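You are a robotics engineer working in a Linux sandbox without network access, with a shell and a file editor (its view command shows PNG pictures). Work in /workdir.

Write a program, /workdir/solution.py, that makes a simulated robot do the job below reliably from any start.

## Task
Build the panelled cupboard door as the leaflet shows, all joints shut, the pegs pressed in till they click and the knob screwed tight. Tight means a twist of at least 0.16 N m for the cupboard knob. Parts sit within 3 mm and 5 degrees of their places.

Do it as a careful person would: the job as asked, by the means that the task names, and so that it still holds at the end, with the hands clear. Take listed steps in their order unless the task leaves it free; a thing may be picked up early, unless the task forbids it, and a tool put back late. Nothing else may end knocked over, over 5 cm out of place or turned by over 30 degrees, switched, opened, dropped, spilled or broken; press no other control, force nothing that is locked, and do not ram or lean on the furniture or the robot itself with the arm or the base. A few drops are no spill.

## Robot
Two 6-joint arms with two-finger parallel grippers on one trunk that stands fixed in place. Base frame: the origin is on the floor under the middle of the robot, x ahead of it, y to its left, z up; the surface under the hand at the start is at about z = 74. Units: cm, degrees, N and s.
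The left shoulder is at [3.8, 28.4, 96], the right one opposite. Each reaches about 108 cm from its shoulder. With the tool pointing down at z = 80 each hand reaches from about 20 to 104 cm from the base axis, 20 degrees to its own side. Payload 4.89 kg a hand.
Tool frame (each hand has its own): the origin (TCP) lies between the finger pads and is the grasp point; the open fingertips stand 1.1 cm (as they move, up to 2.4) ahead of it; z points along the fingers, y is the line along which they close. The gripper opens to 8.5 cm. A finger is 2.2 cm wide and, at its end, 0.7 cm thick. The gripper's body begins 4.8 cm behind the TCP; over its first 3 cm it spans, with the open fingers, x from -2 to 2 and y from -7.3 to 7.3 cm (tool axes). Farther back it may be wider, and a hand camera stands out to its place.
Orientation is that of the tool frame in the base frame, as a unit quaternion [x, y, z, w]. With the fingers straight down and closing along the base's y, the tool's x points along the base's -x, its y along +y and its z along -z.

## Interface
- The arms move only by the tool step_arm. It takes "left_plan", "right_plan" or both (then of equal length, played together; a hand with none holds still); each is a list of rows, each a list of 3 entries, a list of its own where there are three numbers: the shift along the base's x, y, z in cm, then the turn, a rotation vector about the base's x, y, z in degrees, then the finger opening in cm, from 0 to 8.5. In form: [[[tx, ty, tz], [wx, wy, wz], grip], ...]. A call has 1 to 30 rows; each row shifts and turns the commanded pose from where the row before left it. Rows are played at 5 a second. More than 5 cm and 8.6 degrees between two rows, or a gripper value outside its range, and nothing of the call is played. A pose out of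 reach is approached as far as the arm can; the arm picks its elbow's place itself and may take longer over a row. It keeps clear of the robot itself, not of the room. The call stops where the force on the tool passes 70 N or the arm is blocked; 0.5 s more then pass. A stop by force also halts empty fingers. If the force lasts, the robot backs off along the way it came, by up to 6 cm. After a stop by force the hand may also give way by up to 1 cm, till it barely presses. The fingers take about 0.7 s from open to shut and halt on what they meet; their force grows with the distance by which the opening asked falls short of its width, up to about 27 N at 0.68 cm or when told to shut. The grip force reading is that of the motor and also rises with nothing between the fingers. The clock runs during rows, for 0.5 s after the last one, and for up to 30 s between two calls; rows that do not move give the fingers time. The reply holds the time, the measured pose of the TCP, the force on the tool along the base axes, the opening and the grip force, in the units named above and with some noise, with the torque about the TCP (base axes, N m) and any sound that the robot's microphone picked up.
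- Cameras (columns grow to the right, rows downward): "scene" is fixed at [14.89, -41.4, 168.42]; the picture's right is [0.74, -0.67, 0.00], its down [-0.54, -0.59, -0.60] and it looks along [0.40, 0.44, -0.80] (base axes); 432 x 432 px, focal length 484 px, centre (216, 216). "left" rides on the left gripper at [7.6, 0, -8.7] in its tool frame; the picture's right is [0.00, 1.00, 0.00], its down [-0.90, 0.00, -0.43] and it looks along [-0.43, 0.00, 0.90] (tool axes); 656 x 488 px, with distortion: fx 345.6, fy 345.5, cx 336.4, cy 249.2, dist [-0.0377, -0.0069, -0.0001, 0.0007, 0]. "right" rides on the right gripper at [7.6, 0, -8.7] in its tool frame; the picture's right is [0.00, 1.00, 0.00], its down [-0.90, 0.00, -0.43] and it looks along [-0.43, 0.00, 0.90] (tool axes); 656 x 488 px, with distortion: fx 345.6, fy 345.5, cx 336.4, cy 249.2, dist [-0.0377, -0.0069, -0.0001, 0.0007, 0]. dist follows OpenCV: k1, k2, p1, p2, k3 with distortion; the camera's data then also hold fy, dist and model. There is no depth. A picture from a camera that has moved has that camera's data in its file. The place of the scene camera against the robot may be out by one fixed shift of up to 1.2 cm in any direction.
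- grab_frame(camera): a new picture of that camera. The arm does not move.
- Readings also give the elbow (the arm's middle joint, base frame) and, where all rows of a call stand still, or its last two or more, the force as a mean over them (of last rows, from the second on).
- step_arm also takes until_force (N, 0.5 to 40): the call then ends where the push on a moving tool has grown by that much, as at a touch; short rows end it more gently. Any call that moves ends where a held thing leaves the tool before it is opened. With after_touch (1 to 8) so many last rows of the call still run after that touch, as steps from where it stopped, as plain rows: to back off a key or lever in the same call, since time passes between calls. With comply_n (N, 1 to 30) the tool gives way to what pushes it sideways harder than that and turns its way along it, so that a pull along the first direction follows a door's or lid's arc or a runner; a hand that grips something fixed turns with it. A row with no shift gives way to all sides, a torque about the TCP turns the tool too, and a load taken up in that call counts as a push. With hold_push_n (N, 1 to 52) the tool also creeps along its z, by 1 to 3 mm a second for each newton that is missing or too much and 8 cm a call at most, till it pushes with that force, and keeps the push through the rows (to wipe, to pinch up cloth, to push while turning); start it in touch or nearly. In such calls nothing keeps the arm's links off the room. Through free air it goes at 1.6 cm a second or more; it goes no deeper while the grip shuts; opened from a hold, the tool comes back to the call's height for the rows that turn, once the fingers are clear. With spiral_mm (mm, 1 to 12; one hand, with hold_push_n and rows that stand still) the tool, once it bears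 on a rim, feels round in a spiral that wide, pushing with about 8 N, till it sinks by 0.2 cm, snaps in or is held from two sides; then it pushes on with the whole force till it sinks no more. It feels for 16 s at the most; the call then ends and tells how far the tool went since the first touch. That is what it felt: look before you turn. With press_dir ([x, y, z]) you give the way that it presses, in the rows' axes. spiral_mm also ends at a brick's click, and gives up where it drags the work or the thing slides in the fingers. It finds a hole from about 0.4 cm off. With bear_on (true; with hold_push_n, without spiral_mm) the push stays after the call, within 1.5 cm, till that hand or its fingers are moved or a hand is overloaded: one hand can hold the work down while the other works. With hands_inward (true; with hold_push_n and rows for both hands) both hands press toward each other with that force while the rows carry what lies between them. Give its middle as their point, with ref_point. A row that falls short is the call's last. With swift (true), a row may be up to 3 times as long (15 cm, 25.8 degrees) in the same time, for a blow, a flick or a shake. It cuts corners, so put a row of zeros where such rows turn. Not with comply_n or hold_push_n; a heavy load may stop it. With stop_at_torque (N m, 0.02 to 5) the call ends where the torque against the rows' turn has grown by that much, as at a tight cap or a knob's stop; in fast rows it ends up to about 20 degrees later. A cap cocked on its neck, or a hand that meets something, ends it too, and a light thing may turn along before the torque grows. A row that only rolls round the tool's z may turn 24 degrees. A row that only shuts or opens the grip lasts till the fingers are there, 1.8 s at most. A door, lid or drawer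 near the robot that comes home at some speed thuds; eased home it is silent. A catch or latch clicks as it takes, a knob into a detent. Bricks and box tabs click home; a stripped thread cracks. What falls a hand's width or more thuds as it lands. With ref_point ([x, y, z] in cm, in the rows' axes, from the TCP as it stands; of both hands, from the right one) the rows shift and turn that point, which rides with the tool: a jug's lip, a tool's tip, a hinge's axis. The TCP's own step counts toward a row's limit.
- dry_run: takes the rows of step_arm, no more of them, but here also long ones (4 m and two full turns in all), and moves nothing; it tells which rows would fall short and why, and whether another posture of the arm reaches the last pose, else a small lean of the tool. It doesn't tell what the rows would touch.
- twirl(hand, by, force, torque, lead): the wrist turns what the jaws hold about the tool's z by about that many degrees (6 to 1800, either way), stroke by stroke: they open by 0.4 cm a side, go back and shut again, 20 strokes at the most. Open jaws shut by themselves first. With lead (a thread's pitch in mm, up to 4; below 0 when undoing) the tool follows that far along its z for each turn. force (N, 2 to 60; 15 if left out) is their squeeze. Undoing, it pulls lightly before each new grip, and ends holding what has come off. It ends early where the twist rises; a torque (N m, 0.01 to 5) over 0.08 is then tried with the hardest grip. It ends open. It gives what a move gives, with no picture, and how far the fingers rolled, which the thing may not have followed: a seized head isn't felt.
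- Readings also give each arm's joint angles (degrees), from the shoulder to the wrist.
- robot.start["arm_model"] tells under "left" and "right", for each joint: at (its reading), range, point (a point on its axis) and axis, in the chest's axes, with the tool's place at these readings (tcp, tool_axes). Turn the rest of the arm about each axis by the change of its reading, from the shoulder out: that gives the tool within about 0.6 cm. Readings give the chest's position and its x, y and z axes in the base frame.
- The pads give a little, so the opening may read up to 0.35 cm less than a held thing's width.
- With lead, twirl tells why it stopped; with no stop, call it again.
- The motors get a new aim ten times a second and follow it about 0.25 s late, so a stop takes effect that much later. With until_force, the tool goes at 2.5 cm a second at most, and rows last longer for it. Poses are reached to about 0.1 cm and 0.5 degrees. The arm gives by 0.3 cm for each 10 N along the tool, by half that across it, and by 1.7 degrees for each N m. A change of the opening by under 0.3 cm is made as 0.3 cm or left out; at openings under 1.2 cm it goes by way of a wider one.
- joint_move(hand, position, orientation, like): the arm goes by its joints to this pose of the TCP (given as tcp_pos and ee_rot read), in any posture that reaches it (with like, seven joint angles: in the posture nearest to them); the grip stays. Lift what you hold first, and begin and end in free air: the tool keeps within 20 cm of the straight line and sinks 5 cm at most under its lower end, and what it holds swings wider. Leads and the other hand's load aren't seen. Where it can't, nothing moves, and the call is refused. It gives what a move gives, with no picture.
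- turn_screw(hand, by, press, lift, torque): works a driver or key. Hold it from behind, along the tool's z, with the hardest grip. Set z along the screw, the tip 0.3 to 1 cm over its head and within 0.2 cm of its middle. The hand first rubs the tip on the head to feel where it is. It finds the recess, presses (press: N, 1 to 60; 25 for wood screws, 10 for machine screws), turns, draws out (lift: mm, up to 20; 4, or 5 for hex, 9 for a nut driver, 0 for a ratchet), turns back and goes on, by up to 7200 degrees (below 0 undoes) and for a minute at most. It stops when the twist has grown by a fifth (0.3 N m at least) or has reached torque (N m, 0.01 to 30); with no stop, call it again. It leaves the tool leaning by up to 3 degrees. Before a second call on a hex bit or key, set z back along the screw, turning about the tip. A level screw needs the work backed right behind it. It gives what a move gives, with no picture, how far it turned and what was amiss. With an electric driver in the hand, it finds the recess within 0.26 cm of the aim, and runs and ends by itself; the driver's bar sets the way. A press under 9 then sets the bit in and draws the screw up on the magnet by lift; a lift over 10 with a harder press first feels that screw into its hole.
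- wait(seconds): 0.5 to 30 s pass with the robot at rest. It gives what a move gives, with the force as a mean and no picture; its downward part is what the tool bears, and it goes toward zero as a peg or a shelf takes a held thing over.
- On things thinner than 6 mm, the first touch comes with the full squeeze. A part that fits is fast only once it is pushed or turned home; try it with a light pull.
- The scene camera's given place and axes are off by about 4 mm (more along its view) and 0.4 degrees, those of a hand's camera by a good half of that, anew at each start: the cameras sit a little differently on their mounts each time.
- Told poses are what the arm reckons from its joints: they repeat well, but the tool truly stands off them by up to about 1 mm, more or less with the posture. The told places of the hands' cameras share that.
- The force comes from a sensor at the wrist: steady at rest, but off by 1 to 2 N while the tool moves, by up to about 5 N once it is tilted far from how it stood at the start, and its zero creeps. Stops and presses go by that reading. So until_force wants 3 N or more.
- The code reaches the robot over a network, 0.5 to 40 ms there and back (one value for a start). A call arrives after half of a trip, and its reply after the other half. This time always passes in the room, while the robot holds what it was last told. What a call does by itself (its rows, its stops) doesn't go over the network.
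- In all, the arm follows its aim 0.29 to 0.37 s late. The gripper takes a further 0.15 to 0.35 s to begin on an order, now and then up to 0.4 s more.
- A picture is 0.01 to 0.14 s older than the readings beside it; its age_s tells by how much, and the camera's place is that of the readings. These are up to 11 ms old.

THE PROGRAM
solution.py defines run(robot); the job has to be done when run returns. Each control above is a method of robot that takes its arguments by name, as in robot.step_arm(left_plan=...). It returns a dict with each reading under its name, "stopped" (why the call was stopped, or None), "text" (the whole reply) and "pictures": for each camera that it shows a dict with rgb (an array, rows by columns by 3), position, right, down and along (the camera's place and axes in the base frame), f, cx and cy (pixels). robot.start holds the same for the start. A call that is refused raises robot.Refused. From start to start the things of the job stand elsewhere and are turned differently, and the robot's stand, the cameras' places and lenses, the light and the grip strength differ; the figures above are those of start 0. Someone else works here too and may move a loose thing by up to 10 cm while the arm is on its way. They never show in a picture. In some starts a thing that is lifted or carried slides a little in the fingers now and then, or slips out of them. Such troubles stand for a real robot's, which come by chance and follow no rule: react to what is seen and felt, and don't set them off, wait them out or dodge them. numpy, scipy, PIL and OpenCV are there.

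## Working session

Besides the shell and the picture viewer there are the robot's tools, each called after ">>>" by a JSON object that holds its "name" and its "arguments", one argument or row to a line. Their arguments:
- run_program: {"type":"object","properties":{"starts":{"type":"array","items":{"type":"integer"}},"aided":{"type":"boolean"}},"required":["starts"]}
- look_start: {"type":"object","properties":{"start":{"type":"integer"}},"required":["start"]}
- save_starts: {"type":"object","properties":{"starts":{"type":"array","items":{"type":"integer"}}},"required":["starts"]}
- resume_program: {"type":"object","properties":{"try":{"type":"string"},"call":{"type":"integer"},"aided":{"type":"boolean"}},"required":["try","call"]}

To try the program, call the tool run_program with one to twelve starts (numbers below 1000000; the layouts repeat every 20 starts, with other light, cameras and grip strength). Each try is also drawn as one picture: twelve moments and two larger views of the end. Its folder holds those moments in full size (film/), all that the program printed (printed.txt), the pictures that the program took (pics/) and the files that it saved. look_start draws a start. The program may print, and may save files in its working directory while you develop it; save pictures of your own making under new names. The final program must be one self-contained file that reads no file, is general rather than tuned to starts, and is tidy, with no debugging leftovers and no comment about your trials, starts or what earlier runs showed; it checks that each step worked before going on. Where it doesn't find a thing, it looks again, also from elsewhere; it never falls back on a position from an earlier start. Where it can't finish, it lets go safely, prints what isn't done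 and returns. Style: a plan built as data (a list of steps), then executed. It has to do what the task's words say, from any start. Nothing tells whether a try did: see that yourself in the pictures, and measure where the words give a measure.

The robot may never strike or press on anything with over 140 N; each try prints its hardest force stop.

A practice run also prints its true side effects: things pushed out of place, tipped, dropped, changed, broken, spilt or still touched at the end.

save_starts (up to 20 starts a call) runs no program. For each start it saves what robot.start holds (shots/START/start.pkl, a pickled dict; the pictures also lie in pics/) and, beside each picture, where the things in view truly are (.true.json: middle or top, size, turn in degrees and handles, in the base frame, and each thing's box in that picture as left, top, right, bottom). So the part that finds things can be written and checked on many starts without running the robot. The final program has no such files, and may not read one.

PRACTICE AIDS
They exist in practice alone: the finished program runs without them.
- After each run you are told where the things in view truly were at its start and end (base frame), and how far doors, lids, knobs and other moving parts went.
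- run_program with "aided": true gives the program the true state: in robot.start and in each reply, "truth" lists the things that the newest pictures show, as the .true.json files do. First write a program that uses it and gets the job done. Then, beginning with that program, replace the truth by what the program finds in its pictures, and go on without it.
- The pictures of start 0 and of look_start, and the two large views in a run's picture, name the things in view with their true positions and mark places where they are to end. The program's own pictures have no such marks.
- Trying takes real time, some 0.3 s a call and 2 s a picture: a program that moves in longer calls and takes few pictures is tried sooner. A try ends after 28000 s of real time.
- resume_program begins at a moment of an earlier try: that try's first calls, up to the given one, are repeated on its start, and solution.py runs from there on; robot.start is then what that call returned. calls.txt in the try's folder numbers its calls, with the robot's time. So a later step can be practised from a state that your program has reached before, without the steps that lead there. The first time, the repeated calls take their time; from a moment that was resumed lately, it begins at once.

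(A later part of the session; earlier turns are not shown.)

```bash
cd /workdir && sed -n 420,860p solution.py
```

```text
    def misfit(self, pose):
        """In pixels, for each point."""
        return ((self.view.project(to_world(pose, self.local)) - self.found) * self.normal).sum(1)

    def cost(self, pose):
        return np.arctan(self.misfit(pose) / 1.4) * self.weight


def edges_in(views, kind, pose, others, span):
    return [e for e in (Edges(view, kind, pose, others, span) for view in views) if len(e.local) > 12]


def fit(kind, pose, views, others=(), span=.8):
    """Refines a pose by the part's edges. Gives it with the share of the shown edge points that agree: the
    lesser of that on its long sides and that on its ends and holes."""
    edges = edges_in(views, kind, pose, others, 2 * span)
    if not edges:
        return pose, 0
    steps = np.linspace(-span, span, 17)
    moves = corners(steps, steps, np.degrees(steps[::2] / np.hypot(*kind.half)))
    pose = compose(pose, moves[sum(e.score(moves) for e in edges).argmax()])
    for _ in range(3):
        edges = edges_in(views, kind, pose, others, 0)
        if not edges:
            return pose, 0
        for e in edges:
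            e.lock()
        start = pose
        pose = least_squares(lambda p: np.concatenate([e.cost(p) for e in edges] + [(p - start) * .5]), start).x
    agrees = np.concatenate([(abs(e.misfit(pose)) < 1.7) & (e.weight > .2) for e in edges])
    on_side = np.concatenate([abs(e.ways[:, 1]) == 1 for e in edges])
    return pose, min(agrees[group].sum() / (group.sum() + 4) for group in (on_side, ~on_side))


def find_fallen(views, kind, bounds, things):
    """How a part rests that may have fallen onto the things: the share of its edges that agree, its kind and pose."""
    chart = Chart(views, bounds, 3)
    for other, pose in things:
        if (other is PANEL) == (kind is PANEL):
            chart.shown *= outside(other, to_local(pose, chart.points)) > .5
    _, near = chart.match(kind, chart.like(kind.colour))
    rests = [(0, 0, 0), (THICK, 0, 0)] + [(1.2, *(17 * turn(near[2] + angle)[:2, 0])) for angle in range(0, 360, 45)]
    rests += [(3, *(roll * turn(near[2])[:2, 0])) for roll in (40, -40)]
    guesses = itertools.product([kind], {STILE: (0, 180), PANEL: (0, 90)}.get(kind, (0,)), rests)
    found = []
    for shape, angle, rest in [*guesses] + [(edgewise(kind), 0, rest) for rest in rests[:2] if kind is not PANEL]:
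        pose = np.append(near + (0, 0, angle), rest)
        for span in (1.6, .4, .2):
            pose, share = fit(shape, pose, views, things, span)
        found.append((share, shape, pose))
    return max(found, key=lambda option: option[0])


def calibrate(views, things):
    """The camera's true mount, from views of resting things with the wrist turned all round; None where
    the views do not agree on it."""
    mount, poses = np.zeros(6), np.array([pose for _, pose in things])

    def cost(values, soft):
        for view in views:
            view.set_mount(values[:6])
        now = values[6:].reshape(-1, 3)
        errors = [e.misfit(now[i]) * e.weight / 3 if soft else e.cost(now[i]) for i, e in edges]
        return np.concatenate(errors + [values[:6] * 3, (now - poses).ravel() * .1])

    for first in (True, False, False):
        edges, agreeing = [], set()
        for (i, (kind, _)), view in itertools.product(enumerate(things), views):
            others = things[:i] + things[i + 1:]
            pose, share = fit(kind, poses[i], [view], others, .9 if first else .2)
            for e in edges_in([view], kind, pose, others, 0):
                if share > .45 and len(e.local) > 60:
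                    e.lock()
                    edges.append((i, e))
                    if np.linalg.norm((pose - poses[i])[:2]) < .08:
                        agreeing.add(view)
        values = least_squares(cost, np.append(mount, poses), args=(first,)).x
        cost(values, first)
        mount, poses = values[:6], values[6:].reshape(-1, 3)
    return mount if len(agreeing) >= .7 * len(views) else None


KNOB_PROFILE = np.array([(1.1, 3.2), (1.47, 2.8), (1.35, 1.6), (.9, 0)])  # radius, height


def knob_scores(views, places):
    """For each place, how evenly a standing knob shows there: two sharp rings, an outline darker than the table
    and a greyer top."""
    ways = np.array([turn(angle)[:, 0] for angle in range(0, 360, 24)])
    total, count = np.zeros((2, len(places), len(ways)))
    for view in views:
        light = np.minimum(view.tint[..., 0], .5)
        warmth = np.minimum(cv2.GaussianBlur(view.tint[..., 1] + view.tint[..., 2], (0, 0), 1.5), .05)
        seen = np.flatnonzero(view.sample(light, places + (0, 0, 2.8))[1])

        def drop(image, first, second):
            return view.sample(image, first)[0] - view.sample(image, second)[0]

        for chunk in np.array_split(seen, len(seen) // 9000 + 1):
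            feet, rays = places[chunk, None], places[chunk] - view.position
            slope = rays @ ways.T / (-rays[:, 2:] - 2.8)
            widest = KNOB_PROFILE[(KNOB_PROFILE[:, 0] + slope[..., None] * KNOB_PROFILE[:, 1]).argmax(-1)]
            rim = feet + ways * widest[..., :1] + widest[..., 1:] * (0, 0, 1)
            pixel = ways * np.linalg.norm(rays, axis=1)[:, None, None] / view.focal[0]
            rings = [feet + ways * radius + (0, 0, height) for radius, height in KNOB_PROFILE[:2]]
            signs = [np.linalg.norm(drop(view.log, ring + pixel, ring - pixel), axis=-1) for ring in rings]
            signs += [drop(light, rim + ways * .3, rim - ways * .15),
                      drop(warmth, rim + ways * .7, feet + ways * .8 + (0, 0, 3))]
            shown = view.sample(light, rim + ways * .3)[1]
            total[chunk] += np.tanh(np.array(signs) / .15).mean(0) * shown
            count[chunk] += shown
    scores = total / (count + .3)
    return scores.mean(1) - scores.std(1) / 2


def find_knob(views, bounds, things):
    """The best place for the knob within bounds and clear of the things, and its score up to 1."""
    for cell in (.25, .05):
        places = grid(np.arange(*bounds[0], cell), np.arange(*bounds[1], cell), TABLE).reshape(-1, 3)
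        for kind, pose in things:
            places = places[outside(kind, to_local(pose, places)) > 1]
        if not len(places):
            return 0, None
        scores = knob_scores(views, places)
        best = places[scores.argmax(), :2]
        bounds = best[:, None] + (-.4, .4)
    return scores.max(), np.append(best, 0)


def best_trace(view, lines, near, yaws):
    """Where near a place the picture best shows edges along some lines: a score up to 1 and the pose."""
    points, steps, found = [], [], []
    for a, b in (pair for line in lines for pair in zip(line, line[1:])):
        count = int(np.linalg.norm(b - a) / .3) + 1
        points += [a + (b - a) * (i + .5) / count for i in range(count)]
        steps += [np.cross(b - a, (0, 0, .07)) / np.linalg.norm((b - a)[:2])] * count
    places = grid(*(np.arange(-2, 2, .08) + near[:2, None]), TABLE).reshape(-1, 1, 3)
    for yaw in yaws:
        spots, across = places + points @ turn(yaw).T, steps @ turn(yaw).T
        scores = (view.change(spots, across) - view.change(spots, np.cross(across, (0, 0, 1)))).mean(1)
        found.append((scores.max(), np.append(places[scores.argmax(), 0, :2], yaw)))
    return max(found, key=lambda option: option[0])


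def knob_attitude(view, near):
    """How the knob rests, by a picture taken straight above it: its kind, a score up to 1 and its pose."""
    top, head, bore, foot = ([turn(angle)[:, 0] * radius + (0, 0, height) for angle in range(0, 361, 20)]
                             for radius, height in (*KNOB_PROFILE[:2], (.3, 3.2), (.95, 3.2)))
    flank = np.array([(1.6, 0, 2), (1.6, 1, 1.5), (.2, 1, 1.5), (0, 1.47, 1.5),
                      (-1.2, 1.47, 1.5), (-1.6, 1.1, 1.5), (-1.6, 0, 2.4)])
    standing = UPENDED_KNOB, *best_trace(view, (bore, foot), near, (0,))
    if standing[1] < .36:
        standing = KNOB, *best_trace(view, (top, head), near, (0,))
    lying = LYING_KNOB, *best_trace(view, (flank, flank * (1, -1, 1)), near, range(0, 360, 8))
    return max(standing, lying, key=lambda option: option[1])


# A peg is (middle, axis from tip to head). Its outline has rows of (way along the axis, radius, direction in the
# picture), first for its two flanks, then for its head and its tapered tip.
PEG_OUTLINE = np.array([(along, .45, angle) for angle in (0, 180) for along in (-1.3, -.6, .1, .8, 1.5, 2)]
                       + [(2.15, .44, angle) for angle in (50, 90, 130)]
                       + [(-2, .33, -20), (-2.15, .27, -90), (-2, .33, 200)])


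def peg_edges(views, pegs):
    """For each peg and each point of its outline, how sharply the views change across it, up to 1."""
    middles, axes = pegs[:, None, 0], pegs[:, None, 1]
    along, radius, angle = PEG_OUTLINE.T[..., None]
    c, s = np.cos(np.radians(angle)), np.sin(np.radians(angle))
    total = count = 0
    for view in views:
        rays = middles - view.position
        pixel = np.linalg.norm(rays, axis=-1, keepdims=True) / view.focal[0]
        side = unit(np.cross(axes, rays))
        ahead, squash = np.cross(unit(rays), side), (axes * unit(rays)).sum(-1, keepdims=True) ** 2
        outward = (c * side + s * squash * ahead) / np.sqrt(c * c + s * s * squash + 1e-4)
        points = middles + axes * along + radius * outward
        across, onward = (view.change(points, way * pixel) for way in (c * side + s * ahead, c * ahead - s * side))
        shown = view.sample(view.red, points)[1]
        total, count = total + (across - .3 * onward) * shown, count + shown
    return total / (count + .3)


def peg_colour(views, points):
    tints, shown = map(np.array, zip(*(view.sample(view.tint, points) for view in views)))
    likeness = np.exp(-.5 * (((tints - (.55, .07, .2)) / (.45, .065, .085)) ** 2).sum(-1))
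    return (likeness * shown).sum(0) / (shown.sum(0) + .3)


def peg_belief(views, pegs):
    """For each peg, how well the weakest of its flanks and its pair of ends shows, with a share for its colour."""
    *flanks, ends = (part.mean(1) for part in np.split(peg_edges(views, pegs), 3, 1))
    colour = peg_colour(views, pegs[:, :1] + pegs[:, 1:] * [[-.8], [.5], [1.9]]).mean(1)
    return np.min([*flanks, ends + .1], 0) + colour / 2


def tops(points, things, margin=0):
    """For each box of the things and each point, the level of the box's top if it lies under the point, else 0."""
    return np.array([top * (abs(to_local(pose, points)[:, :2]) < (x + margin, y + margin)).all(1)
                     for kind, pose in things for x, y, _, top in kind.boxes])


def resting_pegs(bounds, things):
    """Pegs that stand, lie or sit in a hole within bounds, on whatever is there; by attitude and place."""
    feet = grid(*(np.arange(low, high, .25) for low, high in bounds), TABLE).reshape(-1, 3)
    feet[:, 2] += tops(feet, things).max(0)
    attitudes = [(2.15, (0, 0, 1)), (.95, (0, 0, 1))] + [(.45, turn(yaw)[:, 0]) for yaw in range(0, 180, 15)]
    return [np.stack([feet + (0, 0, height), 0 * feet + axis], 1) for height, axis in attitudes]


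def likely_pegs(views, bounds, things, known):
    """Yields the places that look most like a peg, the best first, away from the known places."""
    pegs = np.vstack([row[peg_colour(views, row[:, 0]) > .15] for row in resting_pegs(bounds, things)])
    beliefs = np.concatenate([peg_belief(views, part) for part in np.array_split(pegs, len(pegs) // 5000 + 1)])
    for place in known:
        beliefs[np.linalg.norm(pegs[:, 0, :2] - place[:2], axis=1) < .8] = 0
    while len(pegs) and beliefs.max() > 0:
        place = pegs[beliefs.argmax(), 0] * (1, 1, 0)
        beliefs[np.linalg.norm(pegs[:, 0, :2] - place[:2], axis=1) < 2] = 0
        yield place


def fit_peg(views, bounds, things):
    """The peg that close views show best about some bounds: the belief in it, its tilt, its level and its pose.
    A panel's recess looks much like a peg that lies in it, so such a peg is believed less."""
    pegs, random = np.vstack(resting_pegs(bounds, things)), np.random.default_rng(0)
    for spread in (.25, .15, .1, .06, .04, .02):
        pegs = np.repeat(pegs[np.argsort(peg_edges(views, pegs).mean(1))[-30:]], 50, 0)
        pegs += random.normal(0, spread, pegs.shape) * [[1], [.5]]
        pegs[::2, 1] *= np.where(pegs[::2, 1, 2:] < .6, -1, 1)
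        pegs[:, 1] = unit(pegs[:, 1])
    middle, axis = best = pegs[peg_edges(views, pegs).mean(1).argmax()]
    seen = np.degrees(np.arccos(axis[2]))
    below = tops(middle + np.outer((-1.5, 0, 1.5), axis), things, .6).ravel()
    tilts = (0,) if seen < 10 else (90,) if abs(seen - 90) < 8 else (90, seen) if abs(seen - 90) < 15 else (seen,)
    misfit, tilt, level = min((abs(peg_kind(tilt, level).middle[2] - middle[2]), tilt, level)
                              for tilt in tilts for level in {*below, SOCKET * (tilt == 0)})
    like_recess = tilt == 90 and level == PANEL.boxes[1][3]
    belief = peg_belief(views, best[None])[0] - max(misfit - .3, 0) / 4 - .15 * like_recess
    if tilt % 90:
        level = max(middle[2] - peg_kind(tilt, 0).middle[2], 0)
    return belief, tilt, level, np.append(middle[:2], np.degrees(np.arctan2(-axis[1], -axis[0])))


def groove_depth(view, pose, side, others):
    """How much darker the middle of a rail's side is than its upper lip; None where the view does not show it."""
    lip, slot = (to_world(pose, corners(np.linspace(-5, 5, 15), (2 * side,), zs)).reshape(15, -1, 3)
                 for zs in ((2, 2.2), (1.2, 1.4, 1.6)))
    light = np.log(view.rgb[..., 0] + 5)
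    (upper, _), (lower, shown) = view.sample(light, lip), view.sample(light, slot)
    shown = shown.all(1) & ~covered(slot[:, 0] + turn(pose[2])[:, 1] * side * .1, view.position, others)
    return np.median((upper.mean(1) - lower.mean(1))[shown]) if shown.sum() > 5 else None


def paleness(views, pose):
    """Lower for the dark rail than for the end rails."""
    points = to_world(pose, corners(np.linspace(-5, 5, 11), (-1, 0, 1), (THICK,)))
    tints = np.vstack([values[shown] for values, shown in (view.sample(view.tint, points) for view in views)])
    return np.median(tints, 0) @ (.3, -.3, 1)


def stud_is_bare(view, pose):
    """Whether the knob stile's wood shows round the stud."""
    points = to_world(pose, corners(STUD[0] + np.array([-.6, .6]), STUD[1] + np.array([-.6, .6]), (THICK,)))
    return np.median(view.sample(view.tint, points)[0][:, 1:].sum(1)) > .22


def brassiness(views, pose):
    """How much yellower a stile is at the stud's place than beside it."""
    levels = []
    for view in views:
        points = to_world(pose, STUD + corners((0, -2, 2), (0,), (-.5,)))
        yellow, shown = view.sample(view.tint[..., 2] - view.tint[..., 1], points)
        if shown.all():
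            levels.append(yellow[0] - yellow[1:].mean())
    return np.mean(levels or [0])


def hole_shows(view, pose):
    """Whether a part on its edge has a peg hole in the middle of its +y side."""
    points = to_world(pose, corners(np.linspace(-2, 2, 17), (THICK / 2,), np.linspace(1.2, 3.2, 9)))
    light = view.sample(view.log, points)[0][:, 0].reshape(17, -1)
    return (np.median(light, 0) - light.min(0)).max() > .25


# ---------------------------------------------------------------- the arms
# A tool pose is (x, y, z, yaw, lean, bank). At yaw 0 the camera is on the robot's side of the fingers; a lean tips
# the fingers away from the camera, about the line along which they close, and a bank takes that line off the level.

def rotation(tool):
    (c, bank_c), (s, bank_s) = np.cos(np.radians(tool[4:])), np.sin(np.radians(tool[4:]))
    return turn(tool[3]) @ [[1, 0, 0], [0, bank_c, -bank_s], [0, bank_s, bank_c]] @ [[-c, 0, s], [0, 1, 0], [-s, 0, -c]]


def tool_pose(point, axes):
    yaw = np.degrees(np.arctan2(-axes[0, 1], axes[1, 1]))
    ahead = turn(yaw)[:, 0] @ axes
    return np.array([*point, yaw, *np.degrees([np.arctan2(ahead[2], -ahead[0]), np.arcsin(axes[2, 1])])])


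def raised(tool, height):
    return tool + (0, 0, height, 0, 0, 0)


@functools.lru_cache(None)
def hand_spheres(opening):
    """Spheres (x, y, z, radius) in the tool frame that outline the fingers, their links, the camera and the body."""
    parts = [corners(np.linspace(-1.1, 1.1, 5), np.outer((1, -1), (opening / 2, opening / 2 + thick)).ravel(),
                     (fingertip(opening) - depth,))
             for depth, thick in ((0, .75), (.7, .98), (1.4, 1.23), (2.2, 1.5), (3, 2.1), (3.9, 2.7))]
    parts += [corners((-2, 0, 2), np.linspace(-7.3, 7.3, 15), (-4.8,)),
              corners(np.linspace(4, 11, 7), np.linspace(-3, 3, 6), (-7,)), corners((11,), (-3, 0, 3), (-10, -13))]
    return np.vstack([np.pad(np.vstack(parts), ((0, 0), (0, 1))), [(0, 0, z, 4.5) for z in (-9.5, -12, -16, -20)]])


class Posture:
    """How an arm stands at a tool pose: its stretch from the shoulder, its last joint's roll and its wrist."""

    def __init__(self, side, tool):
        axes, shoulder = rotation(tool), np.array([6, 42 * side, 96])
        wrist = tool[:3] - 24.2 * axes[:, 2]
        x, y, _ = wrist - shoulder
        heading = np.degrees(np.arctan2(y, x) + side * np.arcsin(13.4 / max(np.hypot(x, y), 14)))
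        ahead, across, _ = turn(heading).T
        link = np.cross(axes[:, 2], across)
        knuckle = wrist - 10 * link / np.linalg.norm(link)
        self.stretch = np.hypot((knuckle - shoulder) @ ahead, knuckle[2] - shoulder[2])
        self.roll = np.degrees(np.arctan2(-link @ axes[:, 1], -link @ axes[:, 0]))
        self.yaw = heading + self.roll + wrap(tool[3] - heading - self.roll)
        self.spheres = np.column_stack([[wrist, knuckle, knuckle + 13.4 * side * across], [6] * 3])
        self.possible = (20 < self.stretch < 81 and abs(self.roll) < 168 and side * tool[1] > -36
                         and -72 < tool[4] < 37 and knuckle[2] > TABLE + 8)


class Arm:
    def __init__(self, robot, name):
        self.robot, self.name, self.side = robot, name, SIDE[name]
        self.reply = robot.start
        self.opening = 8.5
        self.mount = np.zeros(6)
        self.clicks = 0
        self.rest = np.array([50, 52 * self.side, 104, 0, 0, 0])

    def reading(self, name):
        return self.reply[f'{self.name}_{name}']

    @property
    def axes(self):
        return Rotation.from_quat(self.reading('ee_rot')).as_matrix()

    @property
    def tool(self):
        return tool_pose(self.reading('tcp_pos'), self.axes)

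    def call(self, control, **arguments):
        """Runs a control of the robot and gives the reason for which it stopped, if any."""
        try:
            self.reply = getattr(self.robot, control)(**arguments)
        except self.robot.Refused as refusal:
            raise Trouble(f'the robot refused {control}: {refusal}')
        self.clicks += bool(re.search('snap|click', str(self.reply.get('heard'))))
        return self.reply['stopped']

    def play(self, rows, **options):
        """Plays rows of (shift, turn). Tells whether they ended at the force that until_force asks for."""
        plan = [[list(map(float, shift)), list(map(float, twist)), float(self.opening)] for shift, twist in rows]
        for first in range(0, len(plan), 30):
            stopped = self.call('step_arm', **{f'{self.name}_plan': plan[first:first + 30]}, **options)
            if stopped and 'as much as was asked' in stopped:
                return True
            if stopped:
                raise Trouble(stopped)
        return False

    def line(self, start, goal, pace):
        """Tool poses a row apart from start to goal, turning the way round that the wrist allows."""
        start, goal = (np.array([*tool[:3], Posture(self.side, tool).yaw, *tool[4:]]) for tool in (start, goal))
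        count = max(np.linalg.norm((goal - start)[:3]) / pace, np.linalg.norm((goal - start)[3:]) / 7.5)
        return np.linspace(start, goal, int(count) + 2)

    def rows(self, goal, pace):
        line = self.line(self.tool, goal, pace)
        axes = Rotation.from_matrix([self.axes] + [rotation(tool) for tool in line[1:]])
        return list(zip(np.diff(line[:, :3], axis=0), (axes[1:] * axes[:-1].inv()).as_rotvec(degrees=True)))

    def move(self, goal, within=.5):
        """Goes straight to a tool pose through free air, and corrects what is left over."""
        for _ in range(3):
            self.play(self.rows(goal, 4 if self.opening else 3) + [STILL])
            miss = np.linalg.norm((self.tool - goal)[:3])
            if miss < within:
                return
        if miss > .5:
            raise Trouble(f'the {self.name} hand stays {miss:.1f} cm short of its aim')

    def rise(self):
        self.move(raised(self.tool, max(TABLE + 12 - self.tool[2], 0)))

    def touch(self, goal, force, pace=.5):
        """Feels its way toward a tool pose. Tells whether it met something."""
        return self.play(self.rows(goal, pace), until_force=force)

    def jaws(self, opening):
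        self.opening = opening
        self.play([STILL])

    def holds(self, width):
        return -.45 < self.reading('opening') - width < .3

    def view(self):
        picture = self.robot.grab_frame(camera=self.name)['pictures'][self.name]
        return View(picture, self.reading('opening'), self.mount)


# ---------------------------------------------------------------- what is known of the table

@dataclass(frozen=True)
class Grip:
    """A way to hold a thing: by which arm, where along it and how deep, how turned and how wide opened for it."""
    arm: Arm
    kind: Kind
    shift: float
    flip: float
    lean: float
    floor: float
    slack: float

    @property
    def opening(self):
        return self.kind.width + self.slack

    def tool(self, pose, height=0):
        """The tool pose that holds a thing at its pose, or that stands off its top by some height."""
        c, s = np.cos(np.radians(self.lean)), np.sin(np.radians(self.lean))
        tip = fingertip(self.kind.width)
        axes, origin = frame(compose(pose, (self.shift, 0, self.flip)))
        point = origin + axes @ ((.6 - tip) * s, 0, self.floor + tip * c + 1.1 * abs(s) + height)
        return tool_pose(point, axes @ rotation((0, 0, 0, 0, self.lean, 0)))

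    def leaving(self, after):
```

```bash
cd /workdir && sed -n 860,1320p solution.py
```

```text
    def leaving(self, after):
        """The same hold once the tool has tipped and raised the thing so that it rests as the kind after."""
        lean = self.lean + (self.kind.tilt - after.tilt) * (1 if self.flip else -1)
        plain = replace(self, kind=after, shift=0, lean=lean, floor=0, slack=RELEASE)
        now, then = self.tool((0, 0, 0)), plain.tool((0, 0, 0))
        shift, _, floor = after.middle - then[:3] - rotation(then) @ rotation(now).T @ (self.kind.middle - now[:3])
        return replace(plain, shift=shift, floor=floor)


def rim(kind):
    """Points round a kind's plan, at the height of its foot."""
    return np.unique(outline(kind)[0][::3] * (1, 1, 0), axis=0) + (0, 0, kind.boxes[0][2])


def spacing(thing, kind, pose):
    """How far a thing lies from the plan of a kind at a pose; negative where they overlap."""
    return outside(kind, to_local(pose, to_world(thing.pose, rim(thing.kind)))).min()


def alike(kind, pose):
    return [compose(pose, (0, 0, angle)) for angle in range(0, 360, kind.symmetry)]


class Bench:
    """The things on the table, and the room that they leave."""

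    def __init__(self, robot):
        self.arms = [Arm(robot, name) for name in SIDE]
        self.active = self.arms[0]
        self.hinge, self.knob_stile = Thing('hinge stile', STILE), Thing('knob stile', STILE)
        self.batten, self.block, self.knob = Thing('batten', BATTEN), Thing('peg block', BLOCK), Thing('knob', KNOB)
        self.things = [self.batten, self.hinge, self.knob_stile, Thing('panel', PANEL), Thing('panel', PANEL),
                       self.block, Thing('dark rail', DARK_RAIL), Thing('end rail', RAIL), Thing('end rail', RAIL),
                       self.knob]
        self.pegs = [Thing('peg', PEG, base=self.block, place=spot) for spot in PEG_SPOTS]
        self.table = self.leaflet = self.site = self.held = self.underway = self.inspector = None
        self.surveys = self.block_yaw = 0
        self.done = set()

    @property
    def door(self):
        return compose(self.hinge.pose, (0, -2.2, -90)) if self.hinge.slot else self.site

    def loose(self):
        return [thing for thing in self.things if not (thing.slot or thing.base or thing in (self.batten, self.block))]

    def built(self):
        return [thing for thing in self.things if thing.slot]

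    def arms_near(self, thing):
        return sorted(self.arms, key=lambda arm: -arm.side * thing.pose[1])

    def lag(self, part, slot):
        """A part's pose against its slot, in the door's axes; the yaw as far as the part's symmetry tells."""
        off = relative(self.door, part.pose) - slot.place
        return np.append(off[:2], wrap(off[2], part.kind.symmetry))

    def solids(self, *skip):
        """The resting things, as (kind, pose)."""
        skip += self.held[:1] if self.held else ()
        return [(thing.kind, thing.pose) for thing in self.things + self.pegs
                if thing.pose is not None and thing not in skip]

    def clearance(self, spheres, solids):
        """The least gap between some spheres and the wall behind the table, the leaflet or the solids."""
        points, faces = spheres[:, :3], self.leaflet.equations
        gaps = [self.table[0, 1] + 3 - points[:, 0], (points @ faces[:, :3].T + faces[:, 3]).max(1)]
        for kind, pose in solids:
            local = abs(to_local(pose, points))
            gaps += [(local - (x, y, top)).max(1) for x, y, _, top in kind.boxes]
        return (np.min(gaps, 0) - spheres[:, 3]).min()

    def room(self, arm, tool, opening, solids, load=()):
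        """The least gap between the hand at a tool pose and all else; far below 0 where the arm cannot stand so."""
        posture = Posture(arm.side, tool)
        if not posture.possible:
            return -np.inf
        spheres = np.vstack([hand_spheres(opening), *load])
        spheres[:, :3] = spheres[:, :3] @ rotation(tool).T + tool[:3]
        return self.clearance(np.vstack([spheres, posture.spheres]), solids)

    def strain(self, arm, tool, opening, solids):
        """How awkward a tool pose is; infinite where it cannot be taken."""
        above = Posture(arm.side, raised(tool, HOVER))
        gap = self.room(arm, tool, opening, solids) if above.possible else -1
        if gap < .05:
            return np.inf
        return (6 * max(.8 - gap, 0) + max(above.stretch - 77, 0) + max(-arm.side * tool[1], 0) / 10
                + abs(above.roll) / 90 + max(tool[4] - 15, 0) / 5)

    def choose_grip(self, thing, start, goals, after=None, **limits):
        """The easiest grip that takes a thing from the start to one of the goals, given as (cost, pose), where it
        may rest as another kind. Gives it with the poses at which it takes and leaves the thing, or None.
        Limits override those of the thing's kind."""
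        kind, solids = replace(thing.kind, **limits), self.solids(thing)
        after = after or kind
        ends = ([(0, pose) for pose in alike(kind, start)],
                [(cost, pose) for cost, goal in goals for pose in alike(after, goal)])
        options = itertools.product(self.arms, kind.shifts, (0, 180) if kind.symmetry == 360 else (0,),
                                    range(-kind.lean, kind.lean + 1, 5), kind.floors, (1.6, .8, RELEASE))
        grips = [Grip(arm, kind, *option) for arm, *option in options]

        def fuss(grip):
            return (abs(grip.lean) / 4 + abs(grip.shift) / 2 + 3 * (grip.floor - kind.floors[0]) + 1.5 / grip.slack ** 2
                    + 1.5 * (grip.arm is not self.active))

        best = np.inf, None
        for grip in sorted(grips, key=fuss):
            total, chosen = fuss(grip), []
            for end, hold in zip(ends, (grip, grip.leaving(after))):
                least, where = best[0] - total, None
                for cost, pose in end:
                    if cost < least and hold.floor > (-.5 if hold.kind.tilt else 0):
                        cost += self.strain(hold.arm, hold.tool(pose), hold.opening, solids)
                        if cost < least:
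                            least, where = cost, pose
                if where is None:
                    break
                total += least
                chosen.append(where)
            else:
                best = total, (grip, *chosen)
        return best[1]

    def vantage(self, arm, pose, aim):
        """A clear tool pose, turned like the flat pose, that has it at the aim in the tool frame, or None."""
        for lean in (0, 10, 20, -10):
            tool = np.array([*to_world(pose, (0, 0, 2)), pose[2], lean, 0])
            tool[:3] -= rotation(tool) @ aim
            if self.room(arm, tool, 8.5, self.solids()) > 1:
                return tool

    def route(self, arm, goal, load):
        """Waypoints to a tool pose: straight, else by way of a height, else also backing off from the leaflet."""
        if self.leaflet is None:
            return [goal]
        up, over = (raised(tool, max(TABLE + 12 - tool[2], 0)) for tool in (arm.tool, goal))
        backs = [np.append(min(tool[0], self.batten.pose[0] - 22), tool[1:]) for tool in (up, over)]
        solids = self.solids()

        def gap(way):
            return min(1.2, *(self.room(arm, tool, arm.opening, solids, load)
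                              for a, b in zip([arm.tool] + way, way) for tool in arm.line(a, b, 2)[1:]))

        return max([[goal], [up, over, goal], [up, *backs, over, goal]], key=gap)

    def lane(self, slot, part, margin):
        """The box that a part sweeps on its way into a slot, as (kind, pose)."""
        x, y = abs(turn(slot.place[2])[:2, :2]) @ part.kind.half
        box = Kind(((x + slot.lane / 2 + margin, y + margin, 0, THICK),))
        return box, compose(self.door, (slot.place[0] - slot.lane / 2, slot.place[1], 0))

    def in_the_way(self, slot, part):
        lane = self.lane(slot, part, 2)
        return [thing for thing in self.loose() if thing is not part and spacing(thing, *lane) < 0]

    def free_spots(self, thing, near):
        """Places for a thing off the door's ground and clear of all else, as (cost, pose), the best first.
        Where it rests askew, its own place comes last: a peg may lie unseen under it."""
        cells = grid(*(np.arange(low, high, .5) for low, high in self.table), TABLE)
        ground = Kind(((17.5, 18, 0, 0),)), compose(self.door, (-17.5, 0, 0))
        low, high = self.leaflet.min_bound[:2], self.leaflet.max_bound[:2]
        gaps = [outside(kind, to_local(pose, cells)) for kind, pose in self.solids(thing) + [ground]]
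        gaps += [np.maximum(low - cells[..., :2], cells[..., :2] - high).max(-1) - 2,
                 np.minimum(cells[..., :2] - self.table[:, 0], self.table[:, 1] - cells[..., :2]).min(-1)]
        gaps = np.min(gaps, 0)
        suspect = (outside(thing.kind, to_local(near, cells)) < 1) & (len(near) > 3)
        centres = np.argwhere(gaps[::3, ::3] > thing.kind.half[1]) * 3
        spots = []
        for yaw in range(0, min(thing.kind.symmetry, 180), 15):
            index = np.rint(centres[:, None] + (rim(thing.kind) @ turn(yaw).T)[:, :2] * 2).astype(int)
            under = tuple(np.clip(index, 0, np.array(gaps.shape) - 1).T)
            gap, places = gaps[under].min(0), cells[tuple(centres.T)][:, :2]
            costs = (np.linalg.norm(places - near[:2], axis=1) / 8 + 2 * np.maximum(3 - gap, 0)
                     + np.maximum(places[:, 0] - 75, 0) / 3 + 12 * suspect[under].any(0))
            spots += [(costs[i], np.append(places[i], yaw + flip)) for i in np.argsort(costs + 99 * (gap < 1))[:25:3]
                      for flip in range(0, thing.kind.symmetry, 180) if gap[i] >= 1]
        return sorted(spots, key=lambda spot: spot[0])[:60]

    def choose_site(self):
        """Where along the batten to build: by the hinge stile if it lies there, and clear of the peg block."""
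        face = compose(self.batten.pose, (0, .8, -90))
        lying = relative(face, self.hinge.pose)

        def cost(shift):
            x, y, _ = to_local(compose(face, (0, shift, 0)), to_world(self.block.pose, rim(BLOCK))).T
            gap = np.min([np.maximum(-27 - x, abs(y) - 15.5), np.maximum(-33.5 - x, abs(y) - 11.2)])
            return 10 * max(3 - gap, 0) + abs(shift - lying[1] * (lying[0] > -8)) / 2 + abs(shift) / 4

        self.site = compose(face, (0, min(np.arange(-4.5, 4.6, .1), key=cost), 0))


# ---------------------------------------------------------------- looking and handling

class Workshop(Bench):
    """Looks at the things and moves them, one arm at a time while the other rests."""

    def travel(self, arm, goal, opening=None):
        if arm is not self.active:
            self.travel(self.active, self.active.rest)
            self.active = arm
        if opening is not None:
            arm.opening = opening
        load = []
        if self.held:
            thing, grip, pose = self.held
            tool = grip.tool(pose)
            load = [np.pad((to_world(pose, rim(thing.kind)) - tool[:3]) @ rotation(tool), ((0, 0), (0, 1)))]
        for tool in self.route(arm, goal, load):
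            if np.abs(wrap(tool - arm.tool)).max() > .6:
                arm.move(tool)
        if opening is not None and abs(arm.reading('opening') - opening) > .3:
            arm.jaws(opening)
        if self.held and not arm.holds(self.held[0].kind.width):
            raise Trouble(f'the {self.held[0].name} has left the fingers')

    def view(self, arm):
        view = arm.view()
        if self.table is None:
            view.set_tint(grid(np.arange(58, 86), np.arange(-40, 41), TABLE))
            return view
        bare = grid(*(np.arange(low, high) for low, high in self.table), TABLE).reshape(-1, 3)
        bare = bare[((bare < self.leaflet.min_bound) | (bare > self.leaflet.max_bound)).any(1)]
        view.set_tint(bare[~covered(bare, view.position, self.solids())])
        return view

    def measure(self, thing, views):
        """Where the views show a thing that is near its last place; None if they do not."""
        if thing is self.knob:
            score, pose = find_knob(views, thing.pose[:2, None] + (-1.5, 1.5), [])
            return pose if score > (.28 if len(views) == 1 else .47) else None
        pose, share = fit(thing.kind, thing.pose, views, self.solids(thing))
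        return pose if share > .3 else None

    def locate(self, arm, thing, views=None):
        """Updates a thing's place from a new picture, or from the given ones."""
        views = views or [self.view(arm)]
        pose = self.measure(thing, views)
        if pose is None:
            raise Trouble(f'the {thing.name} is not seen where it lay')
        thing.place = pose
        return views[0]

    def overlook(self):
        """Pictures of the whole table, each time from other places."""
        sway = np.array([(0, 0, 0, 0, 0), (-3, 4, -2, 10, 0), (1, -4, -4, -10, 0)][self.surveys % 3])
        self.surveys += 1
        self.inspector = None
        views = []
        for arm in sorted(self.arms, key=lambda arm: arm is not self.active):
            for x, y, z, lean in ((56, 11, 114, -10), (74, 11, 112, 0), (74, 42, 112, 0), (56, 42, 114, -10)):
                self.travel(arm, np.append(sway + (x, 4 + y * arm.side, z, 0, lean), 0), 8.5)
                views.append(self.view(arm))
        return views

    def survey(self, views):
        """Measures all things in pictures of the whole table, and finds those that are not where they lay."""
        if self.site is None:
            self.find_fixtures(views)
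        views = [view.without(self.leaflet.points) for view in views]
        for thing in self.things[1:]:
            if thing.place is not None and thing.base is None:
                thing.place = self.measure(thing, views)
        for kind, height, mark in ((STILE, 2.7, brassiness), (PANEL, 2, None), (BLOCK, 2, None), (RAIL, 2.4, paleness)):
            lost = [thing for thing in self.things if thing.place is None and thing.kind.boxes == kind.boxes]
            if lost:
                self.find_parts(views, lost, height, mark)
        if self.knob.place is None:
            score, pose = find_knob(views, self.table + (1, -1), self.solids())
            if score < .4:
                raise Trouble('the knob is not found')
            self.knob.place = pose

    def find_fixtures(self, views):
        batten = find_batten(views)
        if batten is None:
            raise Trouble('the batten is not found')
        self.batten.place = fit(BATTEN, batten, views)[0]
        self.table, self.leaflet = find_table(views, batten), ConvexHull(find_leaflet(views, batten))

    def find_parts(self, views, lost, height, mark):
        """Finds parts of one shape, and tells them apart by a mark that rises from the first to the last."""
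        kind = lost[-1].kind
        chart = Chart(views, self.table + (-2, 2), height)
        likeness = np.max([chart.like(thing.kind.colour) for thing in lost], 0)
        solids, poses = self.solids(), []
        for thing in lost:
            for taken, pose in solids:
                likeness *= outside(taken, to_local(pose, chart.points)) > .5
            score, pose = chart.match(kind, likeness, prior=-1. * (chart.points[..., 0] > self.table[0, 1] - 1.5))
            pose, share = max((fit(kind, pose + (0, 0, flip), views, solids) for flip in (0, 180)),
                              key=lambda found: found[1])
            if score < .2 or share < .25:
                raise Trouble(f'the {thing.name} is not found')
            poses.append(pose)
            solids.append((kind, pose))
        if kind is BLOCK:
            poses[0][2] = self.block_yaw = self.block_yaw + wrap(poses[0][2] - self.block_yaw, 180)
        for thing, pose in zip(lost, sorted(poses, key=lambda pose: mark(views, pose)) if mark else poses):
            thing.place, thing.groove_seen = pose, False

    def unseat(self, part):
        """Notes that a part no longer sits in the door."""
        self.done.discard(part.slot.name)
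        part.slot = None
        if part is self.knob_stile:
            for inner in self.built():
                inner.place, inner.base = inner.pose, None

    def find_groove(self, rail):
        """Looks at an end rail's sides, and turns its pose so that the groove is on its +y side."""
        depths = {}
        for side, arm in itertools.product((1, -1), self.arms_near(rail)):
            tool = self.vantage(arm, rail.pose - (0, 0, 90 * side), (-3.5, 0, 7))
            if tool is None or side in depths or max(depths.values(), default=0) > .3:
                continue
            self.travel(arm, tool, 0)
            depth = groove_depth(self.locate(arm, rail), rail.pose, side, self.solids(rail))
            if depth is not None:
                depths[side] = depth
        if sum(side * (depth - .17) for side, depth in depths.items()) < 0:
            rail.place = rail.place + (0, 0, 180)
        rail.groove_seen = len(depths) == 2 or max(depths.values(), default=0) > .3

    def inspect(self, arm):
        """Looks at the door from above. Parts that are seen off their places count as not built in."""
        tool = self.vantage(arm, compose(self.door, (-12, 0, 0)), (1.9, 0, 19))
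        if tool is None:
            raise Trouble('the door cannot be looked at from above')
        self.travel(arm, tool, 8.5)
        views = [self.view(arm)]
        for part in self.built():
            if part.base is None:
                self.locate(arm, part, views)
        self.inspector = arm
        if self.knob.base and stud_is_bare(views[0], self.knob_stile.pose):
            self.knob.kind, self.knob.base, self.knob.place = KNOB, None, None
            self.done -= {'knob set', 'knob tight'}
            raise Trouble('the knob is not on its stud')
        for part in self.built():
            if (abs(self.lag(part, part.slot)) > (.3, .6, 4)).any():
                self.unseat(part)
        if self.built() == [self.hinge] and (abs(relative(self.site, self.door)) > (.5, 3, 2)).any():
            self.unseat(self.hinge)

    def approach(self, thing, grip, pose):
        """Hovers over a thing and looks at it anew, unless it has fallen and was just examined. The poses are the
        thing's own or, where it is symmetric, alike."""
        turned = relative(thing.pose, pose)
        self.travel(grip.arm, grip.tool(pose, HOVER), 8.5)
        if not thing.kind.tilt and (thing.base or thing) in self.things:
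            self.locate(grip.arm, thing.base or thing)
        return compose(thing.pose, turned)

    def grasp(self, thing, grip, pose):
        """From above a thing, comes down round it and closes the fingers."""
        arm = grip.arm
        arm.opening = grip.opening
        arm.move(grip.tool(pose, HOVER - 1.5), .08)
        if arm.touch(grip.tool(pose), 6) and arm.tool[2] - grip.tool(pose)[2] > .3:
            raise Trouble(f'the fingers met something on their way down to the {thing.name}')
        self.held = thing, grip, None
        arm.jaws(0)
        if not arm.holds(thing.kind.width):
            raise Trouble(f'the fingers shut to {arm.reading("opening")} cm, which is not the {thing.name}')

    def lift(self, thing, grip, pose):
        pose = self.approach(thing, grip, pose)
        self.grasp(thing, grip, pose)
        self.held = thing, grip, pose
        grip.arm.move(raised(grip.tool(pose), HOVER))

    def lower(self, grip, pose):
        """Lowers the held thing at a pose till it rests. Gives how far above its level that is."""
        tool = grip.tool(pose)
        self.travel(grip.arm, raised(tool, HOVER))
        grip.arm.touch(raised(tool, 1), 5)
        for force in (4, 12):
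            grip.arm.touch(raised(tool, -.8), force, .2)
            if grip.arm.tool[2] - tool[2] < 1:
                break
        return grip.arm.tool[2] - tool[2]

    def let_go(self):
        (thing, grip, _), self.held = self.held, None
        grip.arm.jaws(max(grip.arm.reading('opening'), thing.kind.width + RELEASE))
        grip.arm.move(raised(grip.arm.tool, HOVER))

    def carry(self, thing, grip, start, goal):
        if thing in self.things and thing is not self.knob:
            self.underway = thing
        self.lift(thing, grip, start)
        if self.lower(grip, goal) > 1:
            raise Trouble(f'something lies where the {thing.name} was to be set down')
        thing.place = goal
        self.let_go()
        self.locate(grip.arm, thing)
        self.underway = None

    def park(self, thing, onward=None, **limits):
        """Moves a thing off the door's ground; with an onward pose, to where one grip can take it on to that."""
        if thing is self.knob:
            self.right_knob()
        spots = self.free_spots(thing, thing.pose if onward is None else onward)
        if onward is not None:
            handy = (spot for spot in spots if self.choose_grip(thing, spot[1], [(0, onward)], **limits))
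            spots = list(itertools.islice(handy, 16))
        choice = self.choose_grip(thing, thing.pose, spots)
        if choice is None:
            raise Trouble(f'there is no way to move the {thing.name} aside')
        self.carry(thing, *choice)

    def way_to(self, thing, goal, **limits):
        """A grip that takes a thing to the goal, if need be after moving it or its nearest neighbour."""
        if not self.choose_grip(thing, thing.pose, [(0, thing.pose)]):
            others = [other for other in self.loose() if other is not thing]
            if others:
                self.park(min(others, key=lambda other: spacing(thing, other.kind, other.pose)))
        if not self.choose_grip(thing, thing.pose, [(0, goal)], **limits):
            self.park(thing, goal, **limits)
        choice = self.choose_grip(thing, thing.pose, [(0, goal)], **limits)
        if choice is None:
            raise Trouble(f'no grip takes the {thing.name} to its place')
        return choice

    def tip(self, thing, *kinds):
        """Sets a fallen thing down on a free and handy spot, as the first of the kinds that one grip can make of it.
        Tells whether there was such a grip."""
        spots = [(np.linalg.norm((spot - thing.pose)[:2]) / 8, spot * (1, 1, 0))
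                 for near in corners((50, 65), (-40, -25, 25, 40), (0,))
                 for _, spot in self.free_spots(thing, near)[:1]]
        for after in kinds:
            if choice := self.choose_grip(thing, thing.pose, spots, after):
                grip, start, goal = choice
                self.lift(thing, grip, start)
                self.lower(grip.leaving(after), goal)
                thing.kind, thing.place = after, goal
                self.let_go()
                return True
        return False

    def retrieve(self, views):
        """If the part that was underway has fallen onto others or its edge, lays it flat. Tells whether it had."""
        part, views = self.underway, [view.without(self.leaflet.points) for view in views]
        share, kind, pose = find_fallen(views, part.kind, self.table + ((-2, -1), (-2, 2)), self.solids(part))
        if share < .45:
            return False
        if kind is part.kind and to_world(pose, rim(kind))[:, 2].max() < TABLE + .6:
            self.underway = None
            return False
        part.place = None
        if kind is part.kind:
            self.park(Thing(part.name, replace(kind, floors=kind.floors[-1:]), pose))
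        else:
            self.topple(Thing(part.name, kind, self.top_side(pose)), self.free_spots(part, pose))
        return True

    def top_side(self, pose):
        """Looks at a side of a part on its edge, and gives its pose so turned that any peg holes face +y."""
        for side, arm in itertools.product((pose, compose(pose, (0, 0, 180))), self.arms):
            if (tool := self.vantage(arm, side[:3] - (0, 0, 90), (-6, 0, 11))) is not None:
```

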